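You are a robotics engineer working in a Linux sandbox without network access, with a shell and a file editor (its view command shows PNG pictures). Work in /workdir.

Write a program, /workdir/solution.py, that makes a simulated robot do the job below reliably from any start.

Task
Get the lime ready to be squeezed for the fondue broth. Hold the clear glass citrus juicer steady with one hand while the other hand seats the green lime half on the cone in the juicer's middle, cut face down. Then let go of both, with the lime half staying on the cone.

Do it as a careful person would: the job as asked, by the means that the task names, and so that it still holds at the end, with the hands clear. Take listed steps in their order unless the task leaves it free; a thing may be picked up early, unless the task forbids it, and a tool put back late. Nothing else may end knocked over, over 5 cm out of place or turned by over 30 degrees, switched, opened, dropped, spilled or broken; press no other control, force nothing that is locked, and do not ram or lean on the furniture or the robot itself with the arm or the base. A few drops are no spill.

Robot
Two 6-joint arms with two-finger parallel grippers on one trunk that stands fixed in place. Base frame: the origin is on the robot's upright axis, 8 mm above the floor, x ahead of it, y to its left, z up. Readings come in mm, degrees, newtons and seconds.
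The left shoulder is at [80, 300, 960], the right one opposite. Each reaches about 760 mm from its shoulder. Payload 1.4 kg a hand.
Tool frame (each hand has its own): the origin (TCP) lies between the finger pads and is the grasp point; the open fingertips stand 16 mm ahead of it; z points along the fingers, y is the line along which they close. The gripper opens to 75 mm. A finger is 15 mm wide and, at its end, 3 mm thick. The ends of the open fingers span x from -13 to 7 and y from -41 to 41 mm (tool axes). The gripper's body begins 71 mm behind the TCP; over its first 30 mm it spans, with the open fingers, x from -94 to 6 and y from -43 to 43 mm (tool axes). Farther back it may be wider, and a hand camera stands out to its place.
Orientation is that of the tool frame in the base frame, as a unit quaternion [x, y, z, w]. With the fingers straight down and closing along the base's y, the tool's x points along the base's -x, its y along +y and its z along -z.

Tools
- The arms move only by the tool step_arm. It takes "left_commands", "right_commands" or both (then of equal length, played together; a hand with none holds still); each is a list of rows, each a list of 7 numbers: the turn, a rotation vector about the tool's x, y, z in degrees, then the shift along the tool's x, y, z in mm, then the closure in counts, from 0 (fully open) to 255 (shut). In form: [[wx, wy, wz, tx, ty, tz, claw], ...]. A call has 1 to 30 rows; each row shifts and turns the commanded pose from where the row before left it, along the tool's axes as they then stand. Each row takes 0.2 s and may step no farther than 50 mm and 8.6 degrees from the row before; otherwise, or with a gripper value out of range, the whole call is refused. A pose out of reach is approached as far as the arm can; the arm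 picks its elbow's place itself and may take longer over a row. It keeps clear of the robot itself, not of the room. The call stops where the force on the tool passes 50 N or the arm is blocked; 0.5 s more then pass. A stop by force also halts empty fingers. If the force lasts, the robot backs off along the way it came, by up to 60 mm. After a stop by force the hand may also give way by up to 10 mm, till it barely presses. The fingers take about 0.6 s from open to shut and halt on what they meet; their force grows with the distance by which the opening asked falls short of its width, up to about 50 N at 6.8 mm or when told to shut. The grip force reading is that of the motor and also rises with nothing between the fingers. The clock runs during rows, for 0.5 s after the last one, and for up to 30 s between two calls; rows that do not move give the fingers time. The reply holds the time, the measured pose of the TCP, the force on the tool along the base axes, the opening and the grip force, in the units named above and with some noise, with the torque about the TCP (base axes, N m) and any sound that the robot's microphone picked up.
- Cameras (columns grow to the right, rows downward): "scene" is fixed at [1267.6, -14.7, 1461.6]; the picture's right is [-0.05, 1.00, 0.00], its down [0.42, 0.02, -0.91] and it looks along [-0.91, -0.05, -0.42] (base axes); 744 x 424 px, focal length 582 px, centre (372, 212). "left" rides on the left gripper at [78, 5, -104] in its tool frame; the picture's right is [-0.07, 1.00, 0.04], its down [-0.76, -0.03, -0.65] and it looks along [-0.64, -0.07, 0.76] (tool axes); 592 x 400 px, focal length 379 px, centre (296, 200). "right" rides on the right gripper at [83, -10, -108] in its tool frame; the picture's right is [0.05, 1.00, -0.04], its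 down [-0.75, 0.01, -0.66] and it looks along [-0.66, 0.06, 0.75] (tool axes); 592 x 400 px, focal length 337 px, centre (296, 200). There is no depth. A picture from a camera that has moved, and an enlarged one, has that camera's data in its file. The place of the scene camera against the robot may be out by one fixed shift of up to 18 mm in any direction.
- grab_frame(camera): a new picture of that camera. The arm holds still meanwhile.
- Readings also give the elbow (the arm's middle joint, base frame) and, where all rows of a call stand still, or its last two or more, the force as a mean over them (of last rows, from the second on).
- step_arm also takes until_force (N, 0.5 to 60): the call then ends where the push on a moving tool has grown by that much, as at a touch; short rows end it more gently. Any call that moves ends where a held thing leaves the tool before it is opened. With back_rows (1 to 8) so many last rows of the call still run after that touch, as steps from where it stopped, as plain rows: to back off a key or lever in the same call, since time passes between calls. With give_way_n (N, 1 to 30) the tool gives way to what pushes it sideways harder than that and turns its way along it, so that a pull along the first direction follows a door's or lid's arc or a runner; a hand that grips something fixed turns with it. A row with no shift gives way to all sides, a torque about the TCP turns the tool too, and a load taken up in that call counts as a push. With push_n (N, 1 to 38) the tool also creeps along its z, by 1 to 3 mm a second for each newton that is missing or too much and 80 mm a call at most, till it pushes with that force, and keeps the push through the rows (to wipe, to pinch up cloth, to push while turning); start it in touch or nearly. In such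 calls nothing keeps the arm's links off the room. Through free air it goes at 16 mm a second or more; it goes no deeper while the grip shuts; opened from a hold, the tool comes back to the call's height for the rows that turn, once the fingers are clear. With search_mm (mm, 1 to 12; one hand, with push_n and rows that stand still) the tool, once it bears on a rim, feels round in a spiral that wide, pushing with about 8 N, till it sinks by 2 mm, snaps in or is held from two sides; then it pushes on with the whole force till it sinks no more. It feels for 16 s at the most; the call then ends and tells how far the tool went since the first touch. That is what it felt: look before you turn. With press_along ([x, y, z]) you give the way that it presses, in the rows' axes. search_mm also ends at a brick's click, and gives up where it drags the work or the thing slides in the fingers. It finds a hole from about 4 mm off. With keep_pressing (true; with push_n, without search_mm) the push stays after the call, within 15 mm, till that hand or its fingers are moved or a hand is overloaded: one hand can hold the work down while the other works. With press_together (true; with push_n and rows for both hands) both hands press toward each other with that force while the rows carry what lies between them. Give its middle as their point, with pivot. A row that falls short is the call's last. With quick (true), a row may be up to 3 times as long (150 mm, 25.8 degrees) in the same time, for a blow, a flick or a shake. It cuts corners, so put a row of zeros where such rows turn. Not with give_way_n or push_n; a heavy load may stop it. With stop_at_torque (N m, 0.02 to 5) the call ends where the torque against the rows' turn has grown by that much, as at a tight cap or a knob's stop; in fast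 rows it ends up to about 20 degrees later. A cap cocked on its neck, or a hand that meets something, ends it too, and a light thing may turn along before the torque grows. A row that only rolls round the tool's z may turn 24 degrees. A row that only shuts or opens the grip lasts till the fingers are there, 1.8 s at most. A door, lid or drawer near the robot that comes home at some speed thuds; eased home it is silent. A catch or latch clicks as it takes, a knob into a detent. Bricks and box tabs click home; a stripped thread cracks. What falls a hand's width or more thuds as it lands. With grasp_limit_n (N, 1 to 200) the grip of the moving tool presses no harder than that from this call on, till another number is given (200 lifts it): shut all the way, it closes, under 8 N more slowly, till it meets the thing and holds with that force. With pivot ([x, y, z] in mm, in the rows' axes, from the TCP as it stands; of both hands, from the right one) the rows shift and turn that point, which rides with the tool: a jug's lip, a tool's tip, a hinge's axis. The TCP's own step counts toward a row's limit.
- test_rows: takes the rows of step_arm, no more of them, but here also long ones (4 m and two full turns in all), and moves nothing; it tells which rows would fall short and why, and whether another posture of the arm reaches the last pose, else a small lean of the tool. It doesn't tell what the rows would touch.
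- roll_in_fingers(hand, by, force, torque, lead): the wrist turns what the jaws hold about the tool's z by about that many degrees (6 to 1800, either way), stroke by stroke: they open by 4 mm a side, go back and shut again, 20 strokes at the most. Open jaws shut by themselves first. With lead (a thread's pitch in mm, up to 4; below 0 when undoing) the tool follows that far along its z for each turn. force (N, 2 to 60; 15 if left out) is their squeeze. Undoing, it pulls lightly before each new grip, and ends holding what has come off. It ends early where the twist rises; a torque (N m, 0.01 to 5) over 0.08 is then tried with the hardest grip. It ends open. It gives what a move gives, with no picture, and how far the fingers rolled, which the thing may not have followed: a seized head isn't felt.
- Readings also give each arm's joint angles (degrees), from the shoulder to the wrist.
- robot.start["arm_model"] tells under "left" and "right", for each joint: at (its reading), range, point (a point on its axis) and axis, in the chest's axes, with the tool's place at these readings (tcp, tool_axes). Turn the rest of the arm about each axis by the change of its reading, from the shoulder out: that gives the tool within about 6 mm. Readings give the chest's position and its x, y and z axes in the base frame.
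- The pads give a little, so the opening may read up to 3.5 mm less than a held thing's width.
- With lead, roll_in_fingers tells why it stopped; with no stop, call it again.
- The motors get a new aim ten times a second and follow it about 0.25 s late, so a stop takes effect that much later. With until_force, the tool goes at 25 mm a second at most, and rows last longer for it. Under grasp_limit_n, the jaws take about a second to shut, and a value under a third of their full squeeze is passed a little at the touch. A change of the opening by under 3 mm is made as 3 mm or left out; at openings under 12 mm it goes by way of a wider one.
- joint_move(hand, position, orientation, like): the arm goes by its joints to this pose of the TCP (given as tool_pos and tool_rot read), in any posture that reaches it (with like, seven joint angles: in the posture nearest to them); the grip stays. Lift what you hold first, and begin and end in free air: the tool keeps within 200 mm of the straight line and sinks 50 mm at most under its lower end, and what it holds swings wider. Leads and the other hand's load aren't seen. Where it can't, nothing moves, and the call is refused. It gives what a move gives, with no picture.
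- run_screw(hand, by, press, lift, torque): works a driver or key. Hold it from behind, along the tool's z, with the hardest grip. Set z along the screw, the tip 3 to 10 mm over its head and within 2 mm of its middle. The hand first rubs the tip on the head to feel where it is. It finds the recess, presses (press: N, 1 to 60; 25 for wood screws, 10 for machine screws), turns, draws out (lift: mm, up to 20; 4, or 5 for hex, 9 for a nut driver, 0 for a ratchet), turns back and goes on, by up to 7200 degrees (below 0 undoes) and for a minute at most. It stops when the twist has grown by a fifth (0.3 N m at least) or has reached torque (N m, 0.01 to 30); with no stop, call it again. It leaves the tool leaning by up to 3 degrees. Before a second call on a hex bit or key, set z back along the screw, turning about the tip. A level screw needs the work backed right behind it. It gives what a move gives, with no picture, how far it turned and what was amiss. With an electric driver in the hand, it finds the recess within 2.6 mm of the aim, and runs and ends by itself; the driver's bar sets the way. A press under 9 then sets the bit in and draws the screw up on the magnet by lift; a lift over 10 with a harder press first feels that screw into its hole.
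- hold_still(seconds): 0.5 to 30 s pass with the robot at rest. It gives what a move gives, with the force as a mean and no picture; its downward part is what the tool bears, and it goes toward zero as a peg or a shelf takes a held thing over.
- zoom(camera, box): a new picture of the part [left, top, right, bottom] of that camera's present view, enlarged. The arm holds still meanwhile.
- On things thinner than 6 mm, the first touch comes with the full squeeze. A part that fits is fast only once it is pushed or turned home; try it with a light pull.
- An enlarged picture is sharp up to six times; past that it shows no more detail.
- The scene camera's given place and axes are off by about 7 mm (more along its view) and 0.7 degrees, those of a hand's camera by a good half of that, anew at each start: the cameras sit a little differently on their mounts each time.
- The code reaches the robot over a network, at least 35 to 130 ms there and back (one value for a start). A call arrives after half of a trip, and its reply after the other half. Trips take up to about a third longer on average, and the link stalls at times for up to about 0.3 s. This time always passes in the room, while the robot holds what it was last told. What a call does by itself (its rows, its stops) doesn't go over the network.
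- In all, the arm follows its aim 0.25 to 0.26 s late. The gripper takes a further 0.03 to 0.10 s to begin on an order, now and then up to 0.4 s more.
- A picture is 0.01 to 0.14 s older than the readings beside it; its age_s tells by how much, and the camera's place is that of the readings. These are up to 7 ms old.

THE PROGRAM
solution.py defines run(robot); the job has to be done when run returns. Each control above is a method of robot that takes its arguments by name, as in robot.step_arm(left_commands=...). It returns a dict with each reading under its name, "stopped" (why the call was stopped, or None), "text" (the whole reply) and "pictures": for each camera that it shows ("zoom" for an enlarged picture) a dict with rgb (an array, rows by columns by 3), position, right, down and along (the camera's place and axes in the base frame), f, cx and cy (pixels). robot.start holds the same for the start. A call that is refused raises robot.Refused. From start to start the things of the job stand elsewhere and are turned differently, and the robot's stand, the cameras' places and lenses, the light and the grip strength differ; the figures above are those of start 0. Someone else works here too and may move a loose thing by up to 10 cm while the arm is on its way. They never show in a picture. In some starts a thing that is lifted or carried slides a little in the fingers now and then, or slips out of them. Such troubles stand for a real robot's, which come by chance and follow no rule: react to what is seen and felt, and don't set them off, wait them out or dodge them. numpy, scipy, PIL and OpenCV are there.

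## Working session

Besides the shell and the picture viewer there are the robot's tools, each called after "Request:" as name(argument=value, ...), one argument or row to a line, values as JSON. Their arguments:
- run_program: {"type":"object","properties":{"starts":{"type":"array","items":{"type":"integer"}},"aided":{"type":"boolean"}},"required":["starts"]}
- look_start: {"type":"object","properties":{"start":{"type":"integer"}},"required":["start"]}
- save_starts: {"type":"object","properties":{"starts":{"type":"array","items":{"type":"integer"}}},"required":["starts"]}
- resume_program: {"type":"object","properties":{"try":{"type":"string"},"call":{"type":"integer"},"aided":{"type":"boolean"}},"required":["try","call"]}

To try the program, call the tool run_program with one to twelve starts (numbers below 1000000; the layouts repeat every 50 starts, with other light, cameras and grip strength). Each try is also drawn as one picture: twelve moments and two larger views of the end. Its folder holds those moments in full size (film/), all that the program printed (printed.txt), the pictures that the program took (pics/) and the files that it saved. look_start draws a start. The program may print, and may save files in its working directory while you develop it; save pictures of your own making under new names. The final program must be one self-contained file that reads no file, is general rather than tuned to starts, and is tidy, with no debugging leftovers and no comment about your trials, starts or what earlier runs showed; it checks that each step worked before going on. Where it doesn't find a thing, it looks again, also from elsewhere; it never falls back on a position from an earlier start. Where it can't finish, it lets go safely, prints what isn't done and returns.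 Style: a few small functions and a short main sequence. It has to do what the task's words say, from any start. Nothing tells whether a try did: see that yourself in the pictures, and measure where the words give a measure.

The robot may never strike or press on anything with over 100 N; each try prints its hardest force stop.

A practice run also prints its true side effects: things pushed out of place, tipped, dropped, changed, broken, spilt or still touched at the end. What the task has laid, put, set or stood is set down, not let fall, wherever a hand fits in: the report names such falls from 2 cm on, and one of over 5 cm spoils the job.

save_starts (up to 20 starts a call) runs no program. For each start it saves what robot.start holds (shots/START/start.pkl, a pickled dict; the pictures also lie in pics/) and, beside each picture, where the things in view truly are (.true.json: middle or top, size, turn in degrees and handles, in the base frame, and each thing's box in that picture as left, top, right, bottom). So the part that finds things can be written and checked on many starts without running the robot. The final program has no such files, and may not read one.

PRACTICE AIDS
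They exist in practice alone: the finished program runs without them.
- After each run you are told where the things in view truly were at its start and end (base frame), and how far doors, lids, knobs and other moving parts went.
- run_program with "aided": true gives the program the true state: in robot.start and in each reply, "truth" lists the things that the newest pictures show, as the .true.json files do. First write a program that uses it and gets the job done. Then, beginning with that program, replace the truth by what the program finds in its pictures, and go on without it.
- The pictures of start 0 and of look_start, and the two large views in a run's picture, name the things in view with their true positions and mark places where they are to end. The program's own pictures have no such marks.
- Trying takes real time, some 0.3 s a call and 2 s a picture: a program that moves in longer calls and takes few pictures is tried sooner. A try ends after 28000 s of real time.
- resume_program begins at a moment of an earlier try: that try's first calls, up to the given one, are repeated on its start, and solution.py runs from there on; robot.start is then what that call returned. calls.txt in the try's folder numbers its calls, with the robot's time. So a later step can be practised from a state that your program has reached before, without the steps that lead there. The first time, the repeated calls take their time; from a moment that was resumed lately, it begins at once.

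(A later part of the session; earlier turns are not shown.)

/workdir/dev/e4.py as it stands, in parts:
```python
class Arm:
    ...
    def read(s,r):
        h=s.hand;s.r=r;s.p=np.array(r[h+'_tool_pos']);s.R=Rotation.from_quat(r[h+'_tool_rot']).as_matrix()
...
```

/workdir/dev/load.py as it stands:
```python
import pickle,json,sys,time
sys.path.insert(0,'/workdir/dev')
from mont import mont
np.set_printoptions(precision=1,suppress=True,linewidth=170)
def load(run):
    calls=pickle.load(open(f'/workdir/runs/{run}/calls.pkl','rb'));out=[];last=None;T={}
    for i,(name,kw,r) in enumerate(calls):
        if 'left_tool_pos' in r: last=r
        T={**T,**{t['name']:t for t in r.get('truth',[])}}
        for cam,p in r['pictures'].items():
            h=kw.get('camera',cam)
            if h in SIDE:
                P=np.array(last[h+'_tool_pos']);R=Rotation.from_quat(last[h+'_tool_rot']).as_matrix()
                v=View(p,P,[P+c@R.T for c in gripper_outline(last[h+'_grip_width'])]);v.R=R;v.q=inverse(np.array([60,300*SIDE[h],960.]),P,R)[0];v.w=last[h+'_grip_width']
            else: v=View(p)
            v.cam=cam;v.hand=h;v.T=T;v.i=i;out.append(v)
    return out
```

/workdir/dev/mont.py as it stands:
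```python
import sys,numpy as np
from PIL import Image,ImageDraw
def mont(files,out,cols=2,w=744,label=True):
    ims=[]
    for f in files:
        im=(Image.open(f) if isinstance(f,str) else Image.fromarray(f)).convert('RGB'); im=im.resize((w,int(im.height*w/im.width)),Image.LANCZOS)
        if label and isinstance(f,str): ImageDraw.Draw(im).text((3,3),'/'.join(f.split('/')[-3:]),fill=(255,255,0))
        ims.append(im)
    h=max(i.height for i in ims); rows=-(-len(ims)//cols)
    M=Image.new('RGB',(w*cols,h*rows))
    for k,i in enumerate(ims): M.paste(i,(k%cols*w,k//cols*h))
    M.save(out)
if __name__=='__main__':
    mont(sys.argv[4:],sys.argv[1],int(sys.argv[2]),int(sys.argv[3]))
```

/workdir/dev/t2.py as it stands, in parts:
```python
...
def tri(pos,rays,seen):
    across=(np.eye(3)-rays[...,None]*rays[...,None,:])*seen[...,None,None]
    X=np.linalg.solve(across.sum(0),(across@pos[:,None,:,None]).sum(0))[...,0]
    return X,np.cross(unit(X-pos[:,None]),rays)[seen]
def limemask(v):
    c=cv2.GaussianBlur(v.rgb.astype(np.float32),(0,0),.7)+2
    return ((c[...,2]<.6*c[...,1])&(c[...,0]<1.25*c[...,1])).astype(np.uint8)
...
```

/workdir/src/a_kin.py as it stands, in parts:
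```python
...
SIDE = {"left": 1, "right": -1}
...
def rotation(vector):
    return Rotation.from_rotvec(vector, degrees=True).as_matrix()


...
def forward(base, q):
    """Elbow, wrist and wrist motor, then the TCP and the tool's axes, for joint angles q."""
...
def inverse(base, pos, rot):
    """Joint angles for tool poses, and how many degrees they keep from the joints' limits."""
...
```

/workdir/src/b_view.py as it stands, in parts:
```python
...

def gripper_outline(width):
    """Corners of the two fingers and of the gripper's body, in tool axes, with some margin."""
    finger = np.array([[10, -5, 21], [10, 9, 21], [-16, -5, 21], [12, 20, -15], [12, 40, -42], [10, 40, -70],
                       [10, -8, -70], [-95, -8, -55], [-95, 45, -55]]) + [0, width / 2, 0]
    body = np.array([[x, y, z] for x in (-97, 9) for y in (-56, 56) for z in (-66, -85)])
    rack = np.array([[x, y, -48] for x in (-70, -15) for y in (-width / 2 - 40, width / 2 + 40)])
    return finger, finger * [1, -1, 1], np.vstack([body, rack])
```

Request:
run_program(
  starts=[16,23,25,34,29],
  aided=true,
)

```text
start 16: the program ran to its end; ended at 596 s after 216 calls; force stops 0; side effects: lime half tipped; lime half is still touched; picture: runs/008_start16/film.png
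truly, at the start (base frame, mm): glass citrus juicer middle [525.0, 106.0, 878.0], turned -134.0 degrees; lime half middle [559.0, -146.0, 870.0], turned -136.0 degrees; juicer cone top [519.0, 112.0, 881.0], turned 5.0 degrees; four zone key middle [430.0, 428.0, 859.0], slid to -0.0 (shut 0.0, open 1.0); wooden spoon middle [530.0, -343.0, 862.0], turned -5.0 degrees; three zone key middle [429.0, 470.0, 859.0], slid to -0.0 (shut 0.0, open 1.0); two zone key middle [428.0, 512.0, 859.0], slid to -0.0 (shut 0.0, open 1.0); one zone key middle [427.0, 555.0, 859.0], slid to -0.0 (shut 0.0, open 1.0); fondue pot middle [554.0, -554.0, 904.0], turned -69.0 degrees; top utensil unit drawer middle [588.0, 95.0, 741.0], slid to 0.0 (shut 0.0, open 447.0); lemongrass stalk middle [695.0, -153.0, 859.0], turned -5.0 degrees; spring onion middle [735.0, 136.0, 883.0], turned -76.0 degrees; teaspoon middle [775.0, 235.0, 882.0], turned 4.0 degrees; second utensil unit drawer middle [588.0, 95.0, 605.0], slid to 0.0 (shut 0.0, open 447.0); spring onion middle [776.0, 127.0, 883.0], turned -77.0 degrees; store cupboard door middle [413.0, -417.0, 487.0], turned to 0.0 degrees (shut 0.0, open 108.0)
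truly, at the end (base frame, mm): glass citrus juicer middle [525.0, 106.0, 878.0], turned -134.0 degrees; lime half middle [568.0, -74.0, 1049.0], turned -92.0 degrees; juicer cone top [519.0, 112.0, 881.0], turned 5.0 degrees; lemongrass stalk middle [695.0, -153.0, 859.0], turned -5.0 degrees; spring onion middle [735.0, 136.0, 883.0], turned -76.0 degrees; spring onion leaf middle [819.0, 35.0, 880.0], turned to 0.0 degrees (shut -70.0, open 70.0); spring onion leaf middle [825.0, 44.0, 879.0], turned to 0.0 degrees (shut -70.0, open 70.0); wooden spoon middle [530.0, -343.0, 862.0], turned -5.0 degrees; spring onion middle [776.0, 127.0, 883.0], turned -77.0 degrees; four zone key middle [430.0, 428.0, 859.0], slid to -0.0 (shut 0.0, open 1.0); top utensil unit drawer middle [588.0, 95.0, 741.0], slid to 0.0 (shut 0.0, open 447.0); three zone key middle [429.0, 470.0, 859.0], slid to -0.0 (shut 0.0, open 1.0); oak chopping board middle [863.0, 93.0, 865.0], turned -76.0 degrees; two zone key middle [428.0, 512.0, 859.0], slid to -0.0 (shut 0.0, open 1.0); teaspoon middle [775.0, 235.0, 882.0], turned 4.0 degrees; one zone key middle [427.0, 555.0, 859.0], slid to -0.0 (shut 0.0, open 1.0)
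truly, parts that move: four zone key slides from 0 (shut) to 1 (open) mm: -0 at the start, -0 to -0 on the way, -0 at the end; three zone key slides from 0 (shut) to 1 (open) mm: -0 at the start, -0 to -0 on the way, -0 at the end; two zone key slides from 0 (shut) to 1 (open) mm: -0 at the start, -0 to -0 on the way, -0 at the end; one zone key slides from 0 (shut) to 1 (open) mm: -0 at the start, -0 to -0 on the way, -0 at the end; top utensil unit drawer slides from 0 (shut) to 447 (open) mm: 0 at the start, 0 to 0 on the way, 0 at the end; second utensil unit drawer slides from 0 (shut) to 447 (open) mm: 0 at the start, 0 to 0 on the way, 0 at the end; store cupboard door turns from 0 (shut) to 108 (open) degrees: 0 at the start, 0 to 0 on the way, 0 at the end; spring onion leaf turns from -70 (shut) to 70 (open) degrees: 0 at the start, 0 to 0 on the way, 0 at the end
41.2 {'name': 'lime half', 'centre': [568.0, -74.0, 1049.0], 'size': [47.0, 45.0, 30.0], 'yaw': -92.0, 'tilt': 55, 'foot_top_z': [1017.0, 1080.0]}

start 23: the program ran to its end; ended at 583 s after 215 calls; force stops 0; side effects: lime half is still touched; picture: runs/008_start23/film.png
truly, at the start (base frame, mm): glass citrus juicer middle [587.0, 141.0, 991.0], turned -6.0 degrees; lime half middle [574.0, -96.0, 981.0], turned 80.0 degrees; juicer cone top [586.0, 130.0, 994.0], turned 133.0 degrees; wooden spoon middle [653.0, -346.0, 973.0], turned -33.0 degrees; four zone key middle [579.0, 543.0, 969.0], slid to -0.0 (shut 0.0, open 2.0); three zone key middle [579.0, 591.0, 969.0], slid to -0.0 (shut 0.0, open 2.0); top utensil unit drawer middle [748.0, 163.0, 835.0], slid to 0.0 (shut 0.0, open 506.0); store cupboard door middle [537.0, -412.0, 548.0], turned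 to 0.0 degrees (shut 0.0, open 108.0); two zone key middle [579.0, 639.0, 969.0], slid to -0.0 (shut 0.0, open 2.0); one zone key middle [579.0, 687.0, 969.0], slid to -0.0 (shut 0.0, open 2.0); second utensil unit drawer middle [748.0, 163.0, 682.0], slid to 0.0 (shut 0.0, open 506.0)
truly, at the end (base frame, mm): glass citrus juicer middle [587.0, 141.0, 991.0], turned -6.0 degrees; lime half middle [453.0, -76.0, 1207.0], turned 32.0 degrees; juicer cone top [586.0, 130.0, 994.0], turned 133.0 degrees; four zone key middle [579.0, 543.0, 969.0], slid to -0.0 (shut 0.0, open 2.0); wooden spoon middle [653.0, -346.0, 973.0], turned -33.0 degrees; lemongrass stalk middle [817.0, -116.0, 969.0], turned 2.0 degrees; three zone key middle [579.0, 591.0, 969.0], slid to -0.0 (shut 0.0, open 2.0)
truly, parts that move: four zone key slides from 0 (shut) to 2 (open) mm: -0 at the start, -0 to -0 on the way, -0 at the end; three zone key slides from 0 (shut) to 2 (open) mm: -0 at the start, -0 to -0 on the way, -0 at the end; top utensil unit drawer slides from 0 (shut) to 506 (open) mm: 0 at the start, 0 to 0 on the way, 0 at the end; store cupboard door turns from 0 (shut) to 108 (open) degrees: 0 at the start, 0 to 0 on the way, 0 at the end; two zone key slides from 0 (shut) to 2 (open) mm: -0 at the start, -0 to -0 on the way, -0 at the end; one zone key slides from 0 (shut) to 2 (open) mm: -0 at the start, -0 to -0 on the way, -0 at the end; second utensil unit drawer slides from 0 (shut) to 506 (open) mm: 0 at the start, 0 to 0 on the way, 0 at the end; spring onion leaf turns from -70 (shut) to 70 (open) degrees: 0 at the start, 0 to 0 on the way, 0 at the end
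39.9 {'name': 'lime half', 'centre': [452.0, -76.0, 1206.0], 'size': [54.0, 51.0, 34.0], 'yaw': 32.0, 'tilt': 35, 'foot_top_z': [1173.0, 1240.0]}

start 25: the program ran to its end; ended at 604 s after 215 calls; force stops 0; side effects: lime half tipped; lime half is still touched; picture: runs/008_start25/film.png
truly, at the start (base frame, mm): glass citrus juicer middle [501.0, 102.0, 945.0], turned 119.0 degrees; lime half middle [594.0, -242.0, 935.0], turned -22.0 degrees; juicer cone top [509.0, 106.0, 948.0], turned -102.0 degrees; two zone key middle [384.0, 493.0, 924.0], slid to -0.0 (shut 0.0, open 2.0); three zone key middle [389.0, 447.0, 924.0], slid to -0.0 (shut 0.0, open 2.0); one zone key middle [379.0, 539.0, 924.0], slid to -0.0 (shut 0.0, open 2.0); four zone key middle [394.0, 401.0, 924.0], slid to -0.0 (shut 0.0, open 2.0); plus key middle [371.0, 609.0, 924.0], slid to -0.0 (shut 0.0, open 2.0); minus key middle [366.0, 655.0, 924.0], slid to -0.0 (shut 0.0, open 2.0); wooden spoon middle [577.0, -423.0, 927.0], turned 0.0 degrees; lemongrass stalk middle [718.0, -196.0, 924.0], turned -27.0 degrees; lemongrass stalk middle [741.0, -275.0, 924.0], turned 20.0 degrees
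truly, at the end (base frame, mm): glass citrus juicer middle [501.0, 102.0, 945.0], turned 119.0 degrees; lime half middle [393.0, -257.0, 1109.0], turned -68.0 degrees; juicer cone top [509.0, 106.0, 948.0], turned -102.0 degrees; four zone key middle [394.0, 401.0, 924.0], slid to -0.0 (shut 0.0, open 2.0); three zone key middle [389.0, 447.0, 924.0], slid to -0.0 (shut 0.0, open 2.0); two zone key middle [384.0, 493.0, 924.0], slid to -0.0 (shut 0.0, open 2.0); wooden spoon middle [577.0, -423.0, 927.0], turned 0.0 degrees; one zone key middle [379.0, 539.0, 924.0], slid to -0.0 (shut 0.0, open 2.0); lemongrass stalk middle [718.0, -196.0, 924.0], turned -27.0 degrees; plus key middle [371.0, 609.0, 924.0], slid to -0.0 (shut 0.0, open 2.0); lemongrass stalk middle [741.0, -275.0, 924.0], turned 20.0 degrees; small garnish bowl middle [763.0, -340.0, 938.0], turned -84.0 degrees; minus key middle [366.0, 655.0, 924.0], slid to -0.0 (shut 0.0, open 2.0)
truly, parts that move: two zone key slides from 0 (shut) to 2 (open) mm: -0 at the start, -0 to -0 on the way, -0 at the end; three zone key slides from 0 (shut) to 2 (open) mm: -0 at the start, -0 to -0 on the way, -0 at the end; one zone key slides from 0 (shut) to 2 (open) mm: -0 at the start, -0 to -0 on the way, -0 at the end; four zone key slides from 0 (shut) to 2 (open) mm: -0 at the start, -0 to -0 on the way, -0 at the end; plus key slides from 0 (shut) to 2 (open) mm: -0 at the start, -0 to -0 on the way, -0 at the end; minus key slides from 0 (shut) to 2 (open) mm: -0 at the start, -0 to -0 on the way, -0 at the end; spring onion leaf turns from -70 (shut) to 70 (open) degrees: 0 at the start, 0 to 0 on the way, 0 at the end; spring onion leaf turns from -70 (shut) to 70 (open) degrees: -0 at the start, -0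 to -0 on the way, -0 at the end
44.0 {'name': 'lime half', 'centre': [393.0, -257.0, 1109.0], 'size': [52.0, 49.0, 33.0], 'yaw': -68.0, 'tilt': 48, 'foot_top_z': [1072.0, 1146.0]}

start 34: the program ran to its end; ended at 581 s after 213 calls; force stops 0; side effects: lime half tipped; lime half is still touched; picture: runs/008_start34/film.png
truly, at the start (base frame, mm): glass citrus juicer middle [604.0, 22.0, 980.0], turned -23.0 degrees; lime half middle [547.0, -154.0, 970.0], turned -29.0 degrees; juicer cone top [600.0, 12.0, 983.0], turned 116.0 degrees; wooden spoon middle [598.0, -351.0, 961.0], turned -29.0 degrees; top utensil unit drawer middle [657.0, 124.0, 825.0], slid to 0.0 (shut 0.0, open 503.0); store cupboard door middle [483.0, -460.0, 540.0], turned to 0.0 degrees (shut 0.0, open 108.0); second utensil unit drawer middle [657.0, 124.0, 673.0], slid to 0.0 (shut 0.0, open 503.0)
truly, at the end (base frame, mm): glass citrus juicer middle [604.0, 22.0, 980.0], turned -23.0 degrees; lime half middle [570.0, -261.0, 1174.0], turned 13.0 degrees; juicer cone top [600.0, 12.0, 983.0], turned 116.0 degrees; wooden spoon middle [598.0, -351.0, 961.0], turned -29.0 degrees; lemongrass stalk middle [765.0, -226.0, 959.0], turned 31.0 degrees; small garnish bowl middle [770.0, -334.0, 973.0], turned -145.0 degrees; lemongrass stalk middle [731.0, -138.0, 959.0], turned 2.0 degrees; fondue pot middle [648.0, -607.0, 1008.0], turned -66.0 degrees; kitchen scale middle [884.0, -486.0, 963.0], turned -86.0 degrees
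truly, parts that move: top utensil unit drawer slides from 0 (shut) to 503 (open) mm: 0 at the start, 0 to 0 on the way, 0 at the end; store cupboard door turns from 0 (shut) to 108 (open) degrees: 0 at the start, 0 to 0 on the way, 0 at the end; second utensil unit drawer slides from 0 (shut) to 503 (open) mm: 0 at the start, 0 to 0 on the way, 0 at the end; spring onion leaf turns from -70 (shut) to 70 (open) degrees: 0 at the start, 0 to 0 on the way, 0 at the end; spring onion leaf turns from -70 (shut) to 70 (open) degrees: 0 at the start, 0 to 0 on the way, 0 at the end; spring onion leaf turns from -70 (shut) to 70 (open) degrees: 0 at the start, 0 to 0 on the way, 0 at the end; spring onion leaf turns from -70 (shut) to 70 (open) degrees: -0.1 at the start, -0.1 to -0.1 on the way, -0.1 at the end; spring onion leaf turns from -70 (shut) to 70 (open) degrees: -0.1 at the start, -0.1 to -0.1 on the way, -0.1 at the end
46.5 {'name': 'lime half', 'centre': [570.0, -261.0, 1174.0], 'size': [53.0, 51.0, 34.0], 'yaw': 13.0, 'tilt': 40, 'foot_top_z': [1138.0, 1211.0]}

start 29: the program ran to its end; ended at 574 s after 215 calls; force stops 0; side effects: none; picture: runs/008_start29/film.png
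truly, at the start (base frame, mm): glass citrus juicer middle [503.0, 50.0, 975.0], turned -148.0 degrees; lime half middle [518.0, -252.0, 965.0], turned 31.0 degrees; juicer cone top [498.0, 59.0, 978.0], turned -9.0 degrees; wooden spoon middle [538.0, -457.0, 957.0], turned -39.0 degrees; lemongrass stalk middle [689.0, -227.0, 954.0], turned -16.0 degrees; store cupboard door middle [426.0, -538.0, 540.0], turned to 0.0 degrees (shut 0.0, open 108.0); top utensil unit drawer middle [636.0, 26.0, 821.0], slid to 0.0 (shut 0.0, open 497.0); lemongrass stalk middle [737.0, -302.0, 954.0], turned 7.0 degrees; fondue pot middle [579.0, -694.0, 1003.0], turned -70.0 degrees
truly, at the end (base frame, mm): glass citrus juicer middle [503.0, 50.0, 975.0], turned -148.0 degrees; lime half middle [585.0, -154.0, 965.0], turned 37.0 degrees; juicer cone top [498.0, 59.0, 978.0], turned -9.0 degrees; lid middle [666.0, -71.0, 1146.0], turned -87.0 degrees; chilli sauce bottle middle [666.0, -71.0, 1050.0], turned -87.0 degrees; spring onion middle [747.0, 98.0, 980.0], turned -90.0 degrees; spring onion middle [789.0, 78.0, 980.0], turned -91.0 degrees; spring onion leaf middle [812.0, -33.0, 976.0], turned to 0.0 degrees (shut -70.0, open 70.0); spring onion leaf middle [821.0, -26.0, 975.0], turned to 0.0 degrees (shut -70.0, open 70.0); lemongrass stalk middle [689.0, -227.0, 954.0], turned -16.0 degrees; top utensil unit drawer middle [636.0, 26.0, 821.0], slid to 0.0 (shut 0.0, open 497.0); spring onion leaf middle [840.0, -47.0, 980.0], turned to -0.0 degrees (shut -70.0, open 70.0); teaspoon middle [817.0, 194.0, 979.0], turned -10.0 degrees; spring onion leaf middle [848.0, -41.0, 974.0], turned to -0.0 degrees (shut -70.0, open 70.0); spring onion leaf middle [860.0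, -14.0, 976.0], turned to 0.0 degrees (shut -70.0, open 70.0); spring onion leaf middle [859.0, -43.0, 982.0], turned to -0.0 degrees (shut -70.0, open 70.0)
truly, parts that move: store cupboard door turns from 0 (shut) to 108 (open) degrees: 0 at the start, 0 to 0 on the way, 0 at the end; top utensil unit drawer slides from 0 (shut) to 497 (open) mm: 0 at the start, 0 to 0 on the way, 0 at the end; spring onion leaf turns from -70 (shut) to 70 (open) degrees: 0 at the start, 0 to 0 on the way, 0 at the end; spring onion leaf turns from -70 (shut) to 70 (open) degrees: 0 at the start, 0 to 0 on the way, 0 at the end; spring onion leaf turns from -70 (shut) to 70 (open) degrees: -0 at the start, -0 to -0 on the way, -0 at the end; spring onion leaf turns from -70 (shut) to 70 (open) degrees: -0 at the start, -0 to -0 on the way, -0 at the end; spring onion leaf turns from -70 (shut) to 70 (open) degrees: -0 at the start, -0 to -0 on the way, -0 at the end; spring onion leaf turns from -70 (shut) to 70 (open) degrees: 0 at the start, 0 to 0 on the way, 0 at the end
0.0 {'name': 'lime half', 'centre': [585.0, -154.0, 965.0], 'size': [53.0, 50.0, 33.0], 'yaw': 37.0, 'tilt': 0, 'foot_top_z': [948.0, 982.0]}
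```

```bash
cd /workdir && cat > dev/t5.py <<'E'
for f in ('src/a_kin.py','src/b_view.py','dev/load.py'): exec(open('/workdir/'+f).read())
base=np.array([60,-300,960.])
def torque(q):
    def U(q):
        e,w,m,p,R=forward(base,q);return 1.0*e[...,2]+1.0*w[...,2]+.8*(p+R@[-40,0,-130])[...,2]
    return np.stack([(U(q+1e-4*e)-U(q))/1e-4/100 for e in np.eye(6)],-1)
for s in (16,23,25,34,29):
    D=pickle.load(open(f'runs/008_start{s}/data.pkl','rb'))
    cmd=np.array([d['cmd'] for d in D]);q=np.array([inverse(base,d['p'],d['R'])[0] for d in D])
    step=np.degrees(np.diff(cmd,axis=0,prepend=cmd[:1]));big=abs(step).max(1)>1;e=np.degrees(cmd-q)
    print('start',s)
    tq=torque(q)
    for j in range(6):
        k=abs(step[:,j])>5;A=np.c_[np.ones(k.sum()),np.sign(step[k,j])];c=np.linalg.lstsq(A,e[k,j])[0]
        print('  j%d bias %.2f dead %.2f sd %.2f'%(j,*c,(A@c-e[k,j]).std()),end='')
    print()
    if s==16: print(np.degrees(q[4:17]-q[4]).round(2).T.tolist())
    if s==29: continue
    L=np.array([d['L']['centre'] for d in D]);sg=np.sign(np.diff(q,axis=0,prepend=q[:1]))
    for name,use in(('none',[0,0,0]),('off',[1,0,0]),('off+grav',[1,1,0]),('off+grav+lash',[1,1,1])):
        def res(x):
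            x=x.reshape(-1,6);*_,P,R=forward(base,q+np.radians(use[0]*x[1]+use[1]*x[2]*tq*.2+use[2]*x[3]*sg));return np.r_[(P+R@x[0,:3]-L)[big].ravel(),x[0]/10,x[1:].ravel()/3]
        o=optimize.least_squares(res,np.zeros(24),loss='soft_l1');r=o.fun[:-24].reshape(-1,3);x=o.x.reshape(-1,6)
        print('  ',name,r.std(0),x[0,:3],*[x[i+1].round(2).tolist() for i in range(3) if use[i]])
E
python3 dev/t5.py
```

```text
start 16
  j0 bias 0.09 dead 0.25 sd 0.15  j1 bias -0.27 dead 0.59 sd 0.19  j2 bias -0.23 dead 0.43 sd 0.36  j3 bias -0.11 dead 0.50 sd 0.37  j4 bias -0.12 dead 0.44 sd 0.26  j5 bias 0.23 dead 0.39 sd 0.19
[[0.0, 0.49, 1.17, 1.89, 2.4, 2.26, 1.59, 0.91, 0.43, -0.28, -0.76, -1.28, -2.1], [0.0, 0.51, 1.03, 1.47, 2.17, 2.12, 2.17, 1.82, 1.19, 0.49, -0.04, -0.27, -1.15], [0.0, 0.24, 1.08, 1.29, 1.96, 1.76, 1.14, -0.09, -0.41, -0.53, -1.6, -2.23, -2.52], [0.0, 0.52, 1.21, 1.43, 1.98, 2.22, 1.5, 0.98, 0.64, -0.19, -0.71, -0.69, -1.61], [0.0, 0.38, 0.64, 1.05, 1.82, 1.66, 1.29, 0.74, 0.06, -0.57, -1.22, -1.83, -2.14], [0.0, 0.09, 0.77, 1.35, 1.84, 1.83, 1.18, 0.62, 0.04, -0.45, -0.99, -1.39, -2.33]]
   none [2.6 3.9 3.6] [ 8.7 -2.4  7. ]
   off [1.3 2.7 2.2] [ 4.6 -1.4  3.4] [-0.02, 1.28, -0.81, 1.36, -0.69, -0.09]
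   off+grav [1.4 2.7 1.1] [ 4.3 -1.4  2.7] [0.0, 2.36, -4.2, 1.63, -0.78, -0.1] [0.0, 0.53, -2.71, -3.78, 0.16, -0.13]
   off+grav+lash [1.1 1.4 1. ] [ 3.8 -1.5  2.7] [0.12, 2.33, -4.16, 1.63, -0.76, -0.1] [-0.0, 0.46, -2.58, -4.31, -0.12, -0.09] [-0.33, -0.0, 0.06, 0.03, -0.1, -0.28]
start 23
  j0 bias 0.03 dead 0.19 sd 0.11  j1 bias -0.02 dead 0.44 sd 0.25  j2 bias -0.34 dead 0.45 sd 0.46  j3 bias -0.23 dead 0.59 sd 0.38  j4 bias -0.01 dead 0.51 sd 0.18  j5 bias -0.16 dead 0.36 sd 0.17
   none [3.6 7.4 6. ] [  5.2   1.6 -27.3]
   off [2.9 4.7 4.7] [ 10.4   1.8 -18.6] [1.08, -1.79, 0.72, -1.49, -0.57, 0.13]
   off+grav [2.2 4.6 1.6] [ 10.8   2.5 -17.8] [1.17, -4.41, 7.85, -2.91, -0.75, 0.18] [0.0, -1.35, 5.19, 7.25, 2.2, 0.22]
   off+grav+lash [2.3 3.7 1.4] [ 11.9   2.6 -17.8] [1.19, -4.63, 7.73, -2.68, -1.03, 0.19] [0.0, -1.44, 4.78, 12.6, 0.75, 0.07] [0.35, -0.02, -0.03, -0.08, 0.47, 0.22]
start 25
  j0 bias 0.03 dead 0.15 sd 0.15  j1 bias 0.27 dead 0.50 sd 0.36  j2 bias -0.51 dead 0.57 sd 0.45  j3 bias -0.43 dead 0.49 sd 0.33  j4 bias -0.11 dead 0.45 sd 0.20  j5 bias 0.19 dead 0.34 sd 0.20
   none [1.4 2.8 3. ] [-1.6  3.4 -4.2]
   off [1.  1.8 2.2] [-0.2  2.8 -1.1] [0.89, -0.72, 0.41, -0.52, -1.61, 0.19]
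   off+grav [0.9 1.8 1.3] [-0.2  2.9 -0.6] [0.87, -1.85, 3.33, -1.07, -1.56, 0.19] [0.0, -0.52, 2.09, 2.26, 0.33, 0.15]
   off+grav+lash [0.9 1.7 1.2] [-0.1  2.9 -0.8] [0.89, -1.82, 2.92, -0.97, -1.64, 0.19] [0.0, -0.54, 1.71, 3.16, -0.24, 0.12] [0.06, -0.06, -0.06, -0.03, 0.11, 0.03]
start 34
  j0 bias -0.30 dead 0.29 sd 0.13  j1 bias -0.52 dead 0.40 sd 0.59  j2 bias 0.38 dead 0.19 sd 0.96  j3 bias -0.69 dead 0.40 sd 0.59  j4 bias 0.18 dead 0.43 sd 0.22  j5 bias -0.22 dead 0.38 sd 0.20
   none [2.3 4.1 3.1] [-7.4 -1.2 13.5]
   off [1.2 2.6 1.8] [-11.3  -2.3   9.8] [0.07, 1.05, -0.4, 1.31, -0.73, -0.14]
   off+grav [1.4 2.6 1.2] [-11.2  -2.4   9.7] [0.06, 1.79, -3.14, 1.68, -0.68, -0.15] [0.0, 0.34, -2.1, -2.41, -0.84, 0.0]
   off+grav+lash [0.9 1.5 1.2] [-11.8  -1.9   9. ] [0.19, 1.85, -3.07, 1.72, -0.91, -0.12] [-0.0, 0.28, -2.0, -1.54, -0.6, -0.0] [-0.31, -0.01, 0.07, 0.12, -0.12, 0.01]
start 29
  j0 bias -0.11 dead 0.27 sd 0.19  j1 bias -0.29 dead 0.52 sd 0.28  j2 bias 0.26 dead 0.36 sd 0.46  j3 bias -0.23 dead 0.31 sd 0.37  j4 bias 0.04 dead 0.43 sd 0.24  j5 bias -0.10 dead 0.32 sd 0.18
```

```bash
cd /workdir && cat > dev/t6.py <<'E'
exec(open('dev/t5.py').read().split('for s in (16')[0])
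for s in (16,23,25,34):
    D=pickle.load(open(f'runs/008_start{s}/data.pkl','rb'))
    cmd=np.array([d['cmd'] for d in D]);q=np.array([inverse(base,d['p'],d['R'])[0] for d in D])
    step=np.degrees(np.diff(cmd,axis=0,prepend=cmd[:1]));big=abs(step).max(1)>1;tq=torque(q);tq-=tq.mean(0)
    print('start',s,'w',D[0]['w'],D[-1]['w'],'ja-q',np.std(np.abs([d['ja'] for d in D])[:,[0,1,3,4]]-abs(np.degrees(q[:,:4])),0))
    L=np.array([d['L']['centre'] for d in D]);sg=np.sign(np.diff(q,axis=0,prepend=q[:1]))
    for name,use in(('none',[0,0,0,0]),('off',[1,0,0,0]),('off+lash',[1,0,1,0]),('off+grav+lash',[1,1,1,0]),('all+gain',[1,1,1,1])):
        def res(x):
            x=x.reshape(-1,6);*_,P,R=forward(base,q+np.radians(use[0]*x[1]+use[1]*x[2]*tq*.2+use[2]*x[3]*sg+use[3]*x[4]*(q-q.mean(0))));return np.r_[(P+R@x[0,:3]+x[0,3:]-L)[big].ravel(),x[0]/[10,3,10,50,50,50],x[1:].ravel()/3]
        o=optimize.least_squares(res,np.zeros(30),loss='soft_l1');r=o.fun[:-30].reshape(-1,3);x=o.x.reshape(-1,6)
        print('  ',name,r.std(0),x[0],*[x[i+1].round(1).tolist() for i in range(4) if use[i]])
E
python3 dev/t6.py
```

```text
start 16 w 41.6 41.2 ja-q [0.  0.1 0.1 0.1]
   none [1.9 2.3 2.6] [  5.4  -1.3  -1.1   4.4   0.4 -10.4]
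   off [1.  1.2 0.9] [ 3.5 -0.7 -0.5 11.1  4.1 -1.2] [0.1, 0.0, 0.3, 2.6, -0.9, -0.6]
   off+lash [0.8 0.5 0.8] [ 3.3 -0.8  0.1  8.9  3.4 -1. ] [0.1, 0.3, 0.1, 2.5, -0.8, -0.6] [-0.2, -0.0, 0.0, 0.0, -0.0, 0.1]
   off+grav+lash [0.8 0.5 0.8] [ 3.2 -0.8  0.4  8.9  3.4 -1.6] [0.1, 0.2, 0.1, 2.5, -0.8, -0.6] [0.0, -0.1, -0.7, -1.0, -0.2, -0.0] [-0.2, -0.0, 0.0, 0.0, -0.0, 0.0]
   all+gain [0.7 0.5 0.6] [ 3.3 -0.8  0.6  6.3  2.5 -0.5] [0.1, 0.9, -0.5, 2.5, -0.8, -0.7] [-0.0, 1.5, -2.4, -0.8, 0.2, 0.0] [-0.2, -0.0, 0.0, -0.0, -0.0, 0.1] [-0.3, 2.1, 0.2, 0.2, -0.1, 0.0]
start 23 w 41.2 39.9 ja-q [0.  0.1 0.1 0.1]
   none [3.9 3.2 4.1] [ 10.    1.9 -10.1 -12.5   2.4  15.5]
   off [2.5 0.9 1.2] [ 13.1   1.2 -10.7 -24.4   0.8   2.4] [-0.2, 0.3, -0.5, -5.0, -0.5, 1.2]
   off+lash [2.5 0.7 1.1] [ 13.    1.3  -9.8 -26.    0.1   3.4] [-0.1, 0.5, -0.4, -5.2, -0.6, 1.2] [-0.1, 0.0, 0.0, -0.0, -0.1, 0.1]
   off+grav+lash [2.2 0.6 1. ] [ 12.9   1.3 -10.1 -23.9   0.3   4.5] [-0.1, 0.0, 0.4, -5.4, -0.7, 1.3] [0.0, -0.3, 1.1, -0.1, 0.4, -0.0] [-0.1, -0.0, -0.0, -0.0, -0.0, 0.1]
   all+gain [2.2 0.6 0.8] [ 12.9   1.2 -10.4 -23.6   0.6   2.2] [-0.1, 0.3, -0.6, -4.6, -0.7, 1.2] [-0.0, 2.4, -2.1, 0.1, 0.4, -0.0] [-0.1, -0.0, -0.0, -0.0, -0.0, 0.1] [0.1, 3.9, 0.2, 0.4, 0.1, -0.1]
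start 25 w 44.8 44.0 ja-q [0.  0.1 0.2 0.1]
   none [1.9 1.7 2.1] [-0.4  2.1  1.7 -4.9  1.7  5.6]
   off [0.9 1.1 1.1] [ 0.6  1.8  2.1 -8.6 -1.2  2.1] [0.6, 0.1, 0.0, -1.8, -1.5, 1.3]
   off+lash [0.9 0.8 1. ] [  0.5   1.8   2.7 -10.2  -1.9   2.9] [0.6, 0.3, 0.0, -2.0, -1.5, 1.3] [-0.1, -0.0, -0.0, -0.0, -0.1, 0.0]
   off+grav+lash [0.9 0.8 1. ] [ 0.5  1.8  2.7 -9.5 -1.7  2.9] [0.6, 0.1, 0.2, -2.1, -1.5, 1.3] [0.0, -0.1, 0.4, -0.6, -0.5, 0.0] [-0.1, -0.0, -0.0, -0.0, -0.1, 0.0]
   all+gain [0.8 0.8 1. ] [ 0.3  1.8  2.5 -9.2 -1.6  2.7] [0.6, 0.1, 0.1, -1.8, -1.5, 1.3] [-0.0, 0.2, 0.7, -0.2, -0.3, 0.0] [-0.1, -0.0, -0.0, 0.0, -0.1, 0.0] [0.1, 0.5, 0.2, -0.0, 0.1, 0.4]
start 34 w 46.9 46.5 ja-q [0.  0.1 0.1 0.1]
   none [1.9 2.1 2.4] [-10.1  -2.5   4.7   4.6   1.2 -11.6]
   off [0.7 1.2 1.3] [-12.3  -1.6   5.   10.4   4.4  -2.5] [0.2, 0.2, -0.1, 3.1, -1.0, -0.8]
   off+lash [0.5 0.8 1.1] [-12.4  -1.5   6.    7.7   3.   -1.3] [0.3, 0.6, -0.3, 2.7, -1.1, -0.8] [-0.2, -0.0, 0.0, 0.0, -0.0, 0.1]
   off+grav+lash [0.5 0.9 1.1] [-12.4  -1.5   6.1   7.7   2.9  -2. ] [0.3, 0.5, -0.3, 2.7, -1.1, -0.8] [0.0, -0.0, -0.4, -0.1, -0.1, 0.0] [-0.2, -0.0, 0.0, 0.0, -0.0, 0.1]
   all+gain [0.5 0.8 0.9] [-12.6  -1.6   4.5   6.2   2.   -2.6] [0.3, 1.2, -0.9, 2.7, -1.1, -0.8] [0.0, 1.0, -1.3, -3.0, 0.2, 0.0] [-0.2, -0.0, 0.0, -0.0, -0.0, 0.1] [-0.3, 1.6, 0.6, 1.0, 0.5, 1.0]
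```

```bash
cd /workdir
cat > dev/t7.py <<'E'
__name__='x'
exec(open('/workdir/dev/t2.py').read())
D=pickle.load(open('dev/D.pkl','rb'))
HOME=np.radians([0,5,87.5,87.5,0,0])
for (s,h),d in D.items():
    base=np.array([60,300*SIDE[h],960.]);q=d['q'];seen=d['seen']
    def pose(off,q):
        *_,P,R=forward(base+forward(base,HOME)[3]-forward(base,HOME+off)[3],q+off);return P+R@d['cam'],R
    def geo(x):
        c,R=pose(np.radians(x[:6]),q[:8]);R=R@rotation(x[6:9]+x[9:].reshape(-1,3));return tri(c,d['rays']@R.transpose(0,2,1),seen)
    sd=np.r_[.3,.3,.3,3,1.2,1.2,[.3]*3,[.12]*24]
    t0=time.time();o=optimize.least_squares(lambda x:np.r_[geo(x)[1].ravel()*360/.4,x/sd],np.zeros(33),loss='soft_l1',max_nfev=25)
    X,r=geo(o.x);c,R=pose(np.radians(o.x[:6]),q);R=R@rotation(o.x[6:9])
    zz=np.arange(-40,40);z=zz[np.exp(-((X[:,2]-d['z0']-zz[:,None])/4)**2).sum(1).argmax()]
    print(s,h,seen.shape[1],'px %.2f'%(np.median(np.linalg.norm(r,axis=1))*360),o.x[:6],'jit %.2f'%o.x[9:].std(),'z',z,'|',*[f'{k}{i}{(c[i]+R[i]@v-T).round().astype(int)}' for i,k,v,T,n in d['obs'][-5:]])
E
python3 dev/t7.py
```

```text
0 left 217 px 0.21 [0.  0.4 0.1 3.  0.4 1.4] jit 0.07 z -1 | J3[ 30 -12 -35] J4[ 10  -4 -11] J8[-2 -5 -2] J9[-3 -2 -3] J10[ 5  0 -2]
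0 right 175 px 0.28 [-0.1  0.2  0.1 -0.9 -0.7 -0. ] jit 0.08 z 23 | L11[ 3  2 -1] J12[-6 -4  2] J13[ 5  4 -4] J14[2 0 0] J15[-3 -7  8]
16 left 270 px 0.18 [ 0.1  0.2  0.  -0.4 -1.1 -2.3] jit 0.03 z 6 | L8[ 30 -49 -25] J9[ 5 -3 -4] L9[ 19 -36 -13] J10[-2 -1  0] J11[-3  0  1]
16 right 146 px 0.23 [-0.   0.1  0.1  3.  -0.7 -1.2] jit 0.03 z 12 | L11[ 3  3 -1] J12[ 3  8 -1] J13[3 6 1] J14[5 6 4] J15[9 8 6]
23 left 260 px 0.17 [ 0.   0.3  0.1  2.5 -3.2 -2.1] jit 0.05 z 11 | J8[-6 -1 -8] L8[-10   1  -4] J9[-3  0 -6] J10[-9  1 -3] J11[-8  0 -3]
23 right 160 px 0.24 [-0.  -0.1 -0.1 -5.5 -1.3  4.3] jit 0.10 z 0 | J10[ 57 -13  21] J12[32 -9 59] J13[ 10 -16  40] J14[16 -4 21] J15[-4 -1 35]
25 left 256 px 0.15 [ 0.   0.  -0.  -1.1  1.4 -1.7] jit 0.05 z 1 | J8[-1  5 -6] J9[-4  6 -2] J10[-2  6 -3] J11[-2  5 -1]
25 right 248 px 0.20 [-0.   0.1  0.  -1.6 -1.5  4.2] jit 0.05 z -6 | L7[ 59 -10 -88] J12[ 0 -2  0] J13[ 6  2 -1] J14[ 8  4 -2] J15[8 4 1]
1 left 276 px 0.21 [ 0.1  0.6  0.1  3.1 -0.1 -1.9] jit 0.04 z 3 | J3[  4  -6 -12] J4[  4  -5 -10] J5[  7  -4 -15] J6[  6  -3 -11] J7[ 11  -2 -20]
1 right 168 px 0.43 [-0.1  0.2  0.1  2.5 -0.1  1. ] jit 0.04 z 6 |
10 left 164 px 0.18 [ 0.  -0.1 -0.   1.4 -1.1  1. ] jit 0.04 z 9 |
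10 right 171 px 0.26 [-0.1  0.2  0.1 -0.4 -0.  -6.4] jit 0.07 z 23 | L3[  5   1 -14] L4[  6   0 -15] L5[  9   0 -19] L6[ 14  -1 -24] L7[ 17  -1 -26]
13 left 227 px 0.17 [ 0.2  0.1  0.  -0.2 -0.4 -5.1] jit 0.05 z 10 | J0[ -5 -17 -21] J1[ -3 -19 -30] J2[ -2 -18 -35] J3[ -6  -9 -22]
13 right 222 px 0.16 [-0.   0.3  0.1 -1.3 -3.5 -0.1] jit 0.07 z -8 |
24 left 286 px 0.24 [ 6.5  0.1  0.1 -0.5  1.   1.9] jit 0.09 z -4 | J4[ 41  26 -18] J7[ 50  30 -26]
24 right 259 px 0.21 [-0.1  0.2  0.  -1.2 -1.2  3.5] jit 0.05 z 16 | J4[ 63 -34  82]
33 left 226 px 0.22 [38.7  0.4  0.1 -1.  -0.7 -2.2] jit 0.06 z -1 | J3[ 20 320  -8] J4[ 26 322 -10] J5[ 15 320  -1] J6[ 18 322  -4] J7[ 24 327 -11]
33 right 242 px 0.23 [-0.1 -0.   0.   3.3 -0.4 -1.9] jit 0.04 z 27 | L5[  4  -3 -11] J6[ 33  16 -32] L6[  6  -3 -13] J7[ 33  14 -32] L7[  7  -4 -15]
8 left 333 px 0.16 [ 0.2  1.   0.1 -1.2 -0.9 -0.8] jit 0.03 z -2 | L4[ 27 -46 -47] J5[ 13  -5 -21] L5[ 23 -36 -40] J6[-1 -3 -7] J7[  8  -3 -15]
8 right 259 px 0.27 [-0.2  0.  -0.  -1.7  0.4 -1.8] jit 0.04 z 7 | J5[16 11 -9] L5[ 35   3 -43] J6[-4 89 39] L6[ 42   1 -51] L7[ 46  -2 -53]
```

```bash
cd /workdir && cat > dev/t8.py <<'E'
__name__='x'
exec(open('/workdir/dev/t2.py').read())
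ims=[]
for s,h,idx in((0,'right',(5,8,10,12)),(23,'right',(8,9,12,14)),(16,'left',(3,8,9,10)),(8,'right',(3,5,7)),(13,'right',(3,))):
    vs=[v for v in load(f'007_start{s}') if v.cam==h and v.i>0]
    for i in idx:
        v=vs[i];im=v.rgb.copy()
        for m,c in((v.free,(255,0,0)),(limemask(v),(0,255,255))): cv2.drawContours(im,cv2.findContours(m,cv2.RETR_LIST,1)[0],-1,c)
        ims.append(im)
mont(ims,'dev/v.png',4,490)
E
python3 dev/t8.py
```

```text
(no output)
```

View /workdir/dev/v.png

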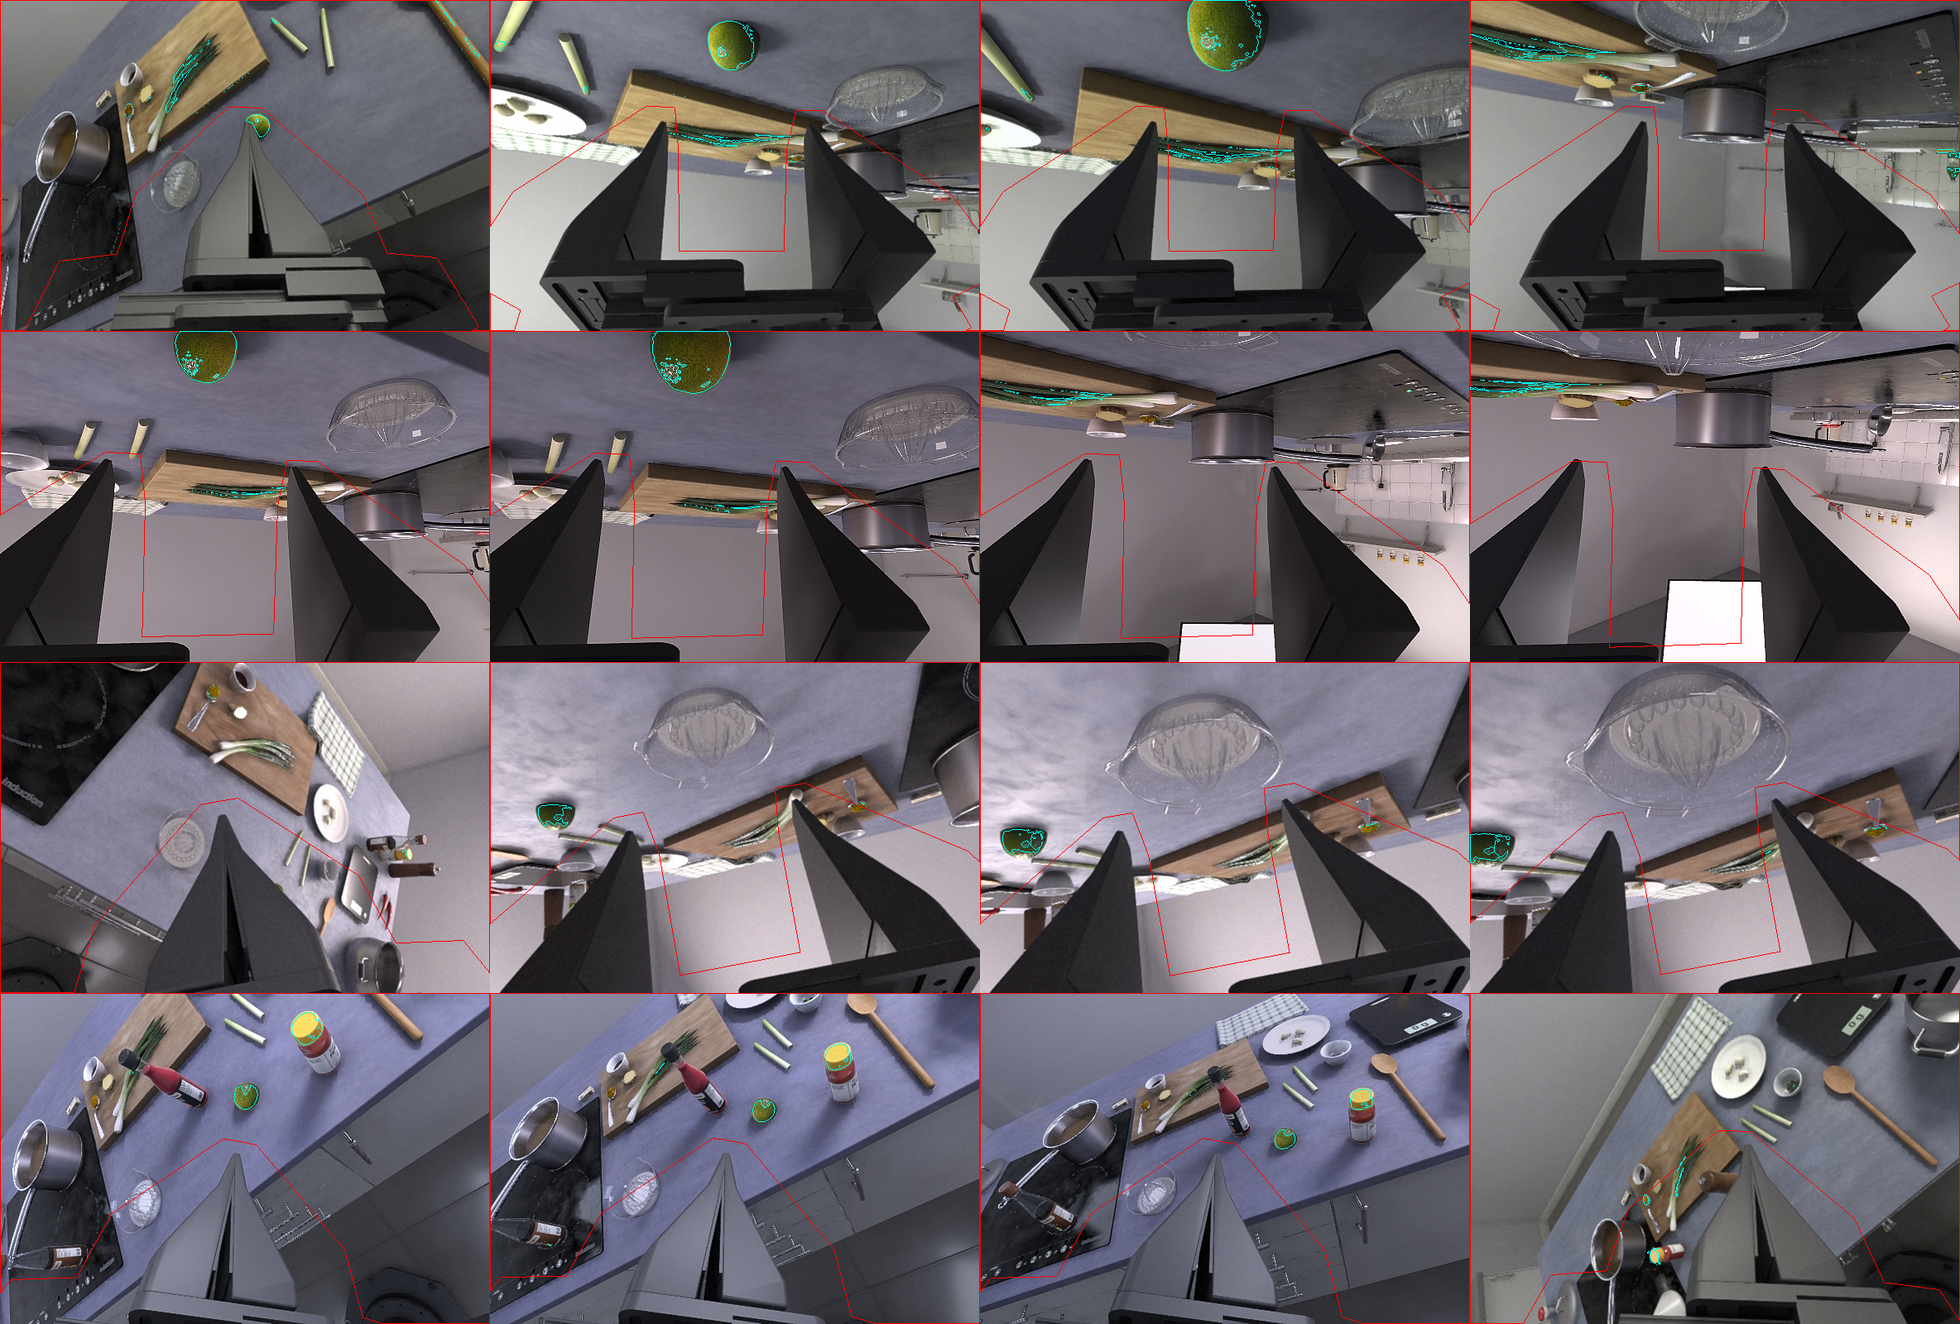

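```bash
cd /workdir && python3 - <<'E'
s=open('src/b_view.py').read()
i=s.index('def gripper_outline')
s=s[:i]+'''def gripper_outline(width):
    """Corners of convex pieces that cover the fingers and the gripper's body, in tool axes."""
    cuts = [[[x, width / 2 + y, z] for x in across for y in (-4, thick)]
            for z, across, thick in ((20, (-8, 6), 6), (-12, (-20, 8), 17), (-42, (-70, 8), 36), (-72, (-95, 8), 36))]
    finger = [np.array(a + b) for a, b in zip(cuts, cuts[1:])]
    body = np.array([[x, y, z] for x in (-97, 9) for y in (-50, 50) for z in (-63, -85)])
    return finger + [part * [1, -1, 1] for part in finger] + [body]
'''
open('src/b_view.py','w').write(s)
E
sed -i 's/,(limemask(v),(0,255,255)))/,)/; s/4,490/4,400/' dev/t8.py; python3 dev/t8.py
```

```text
(no output)
```

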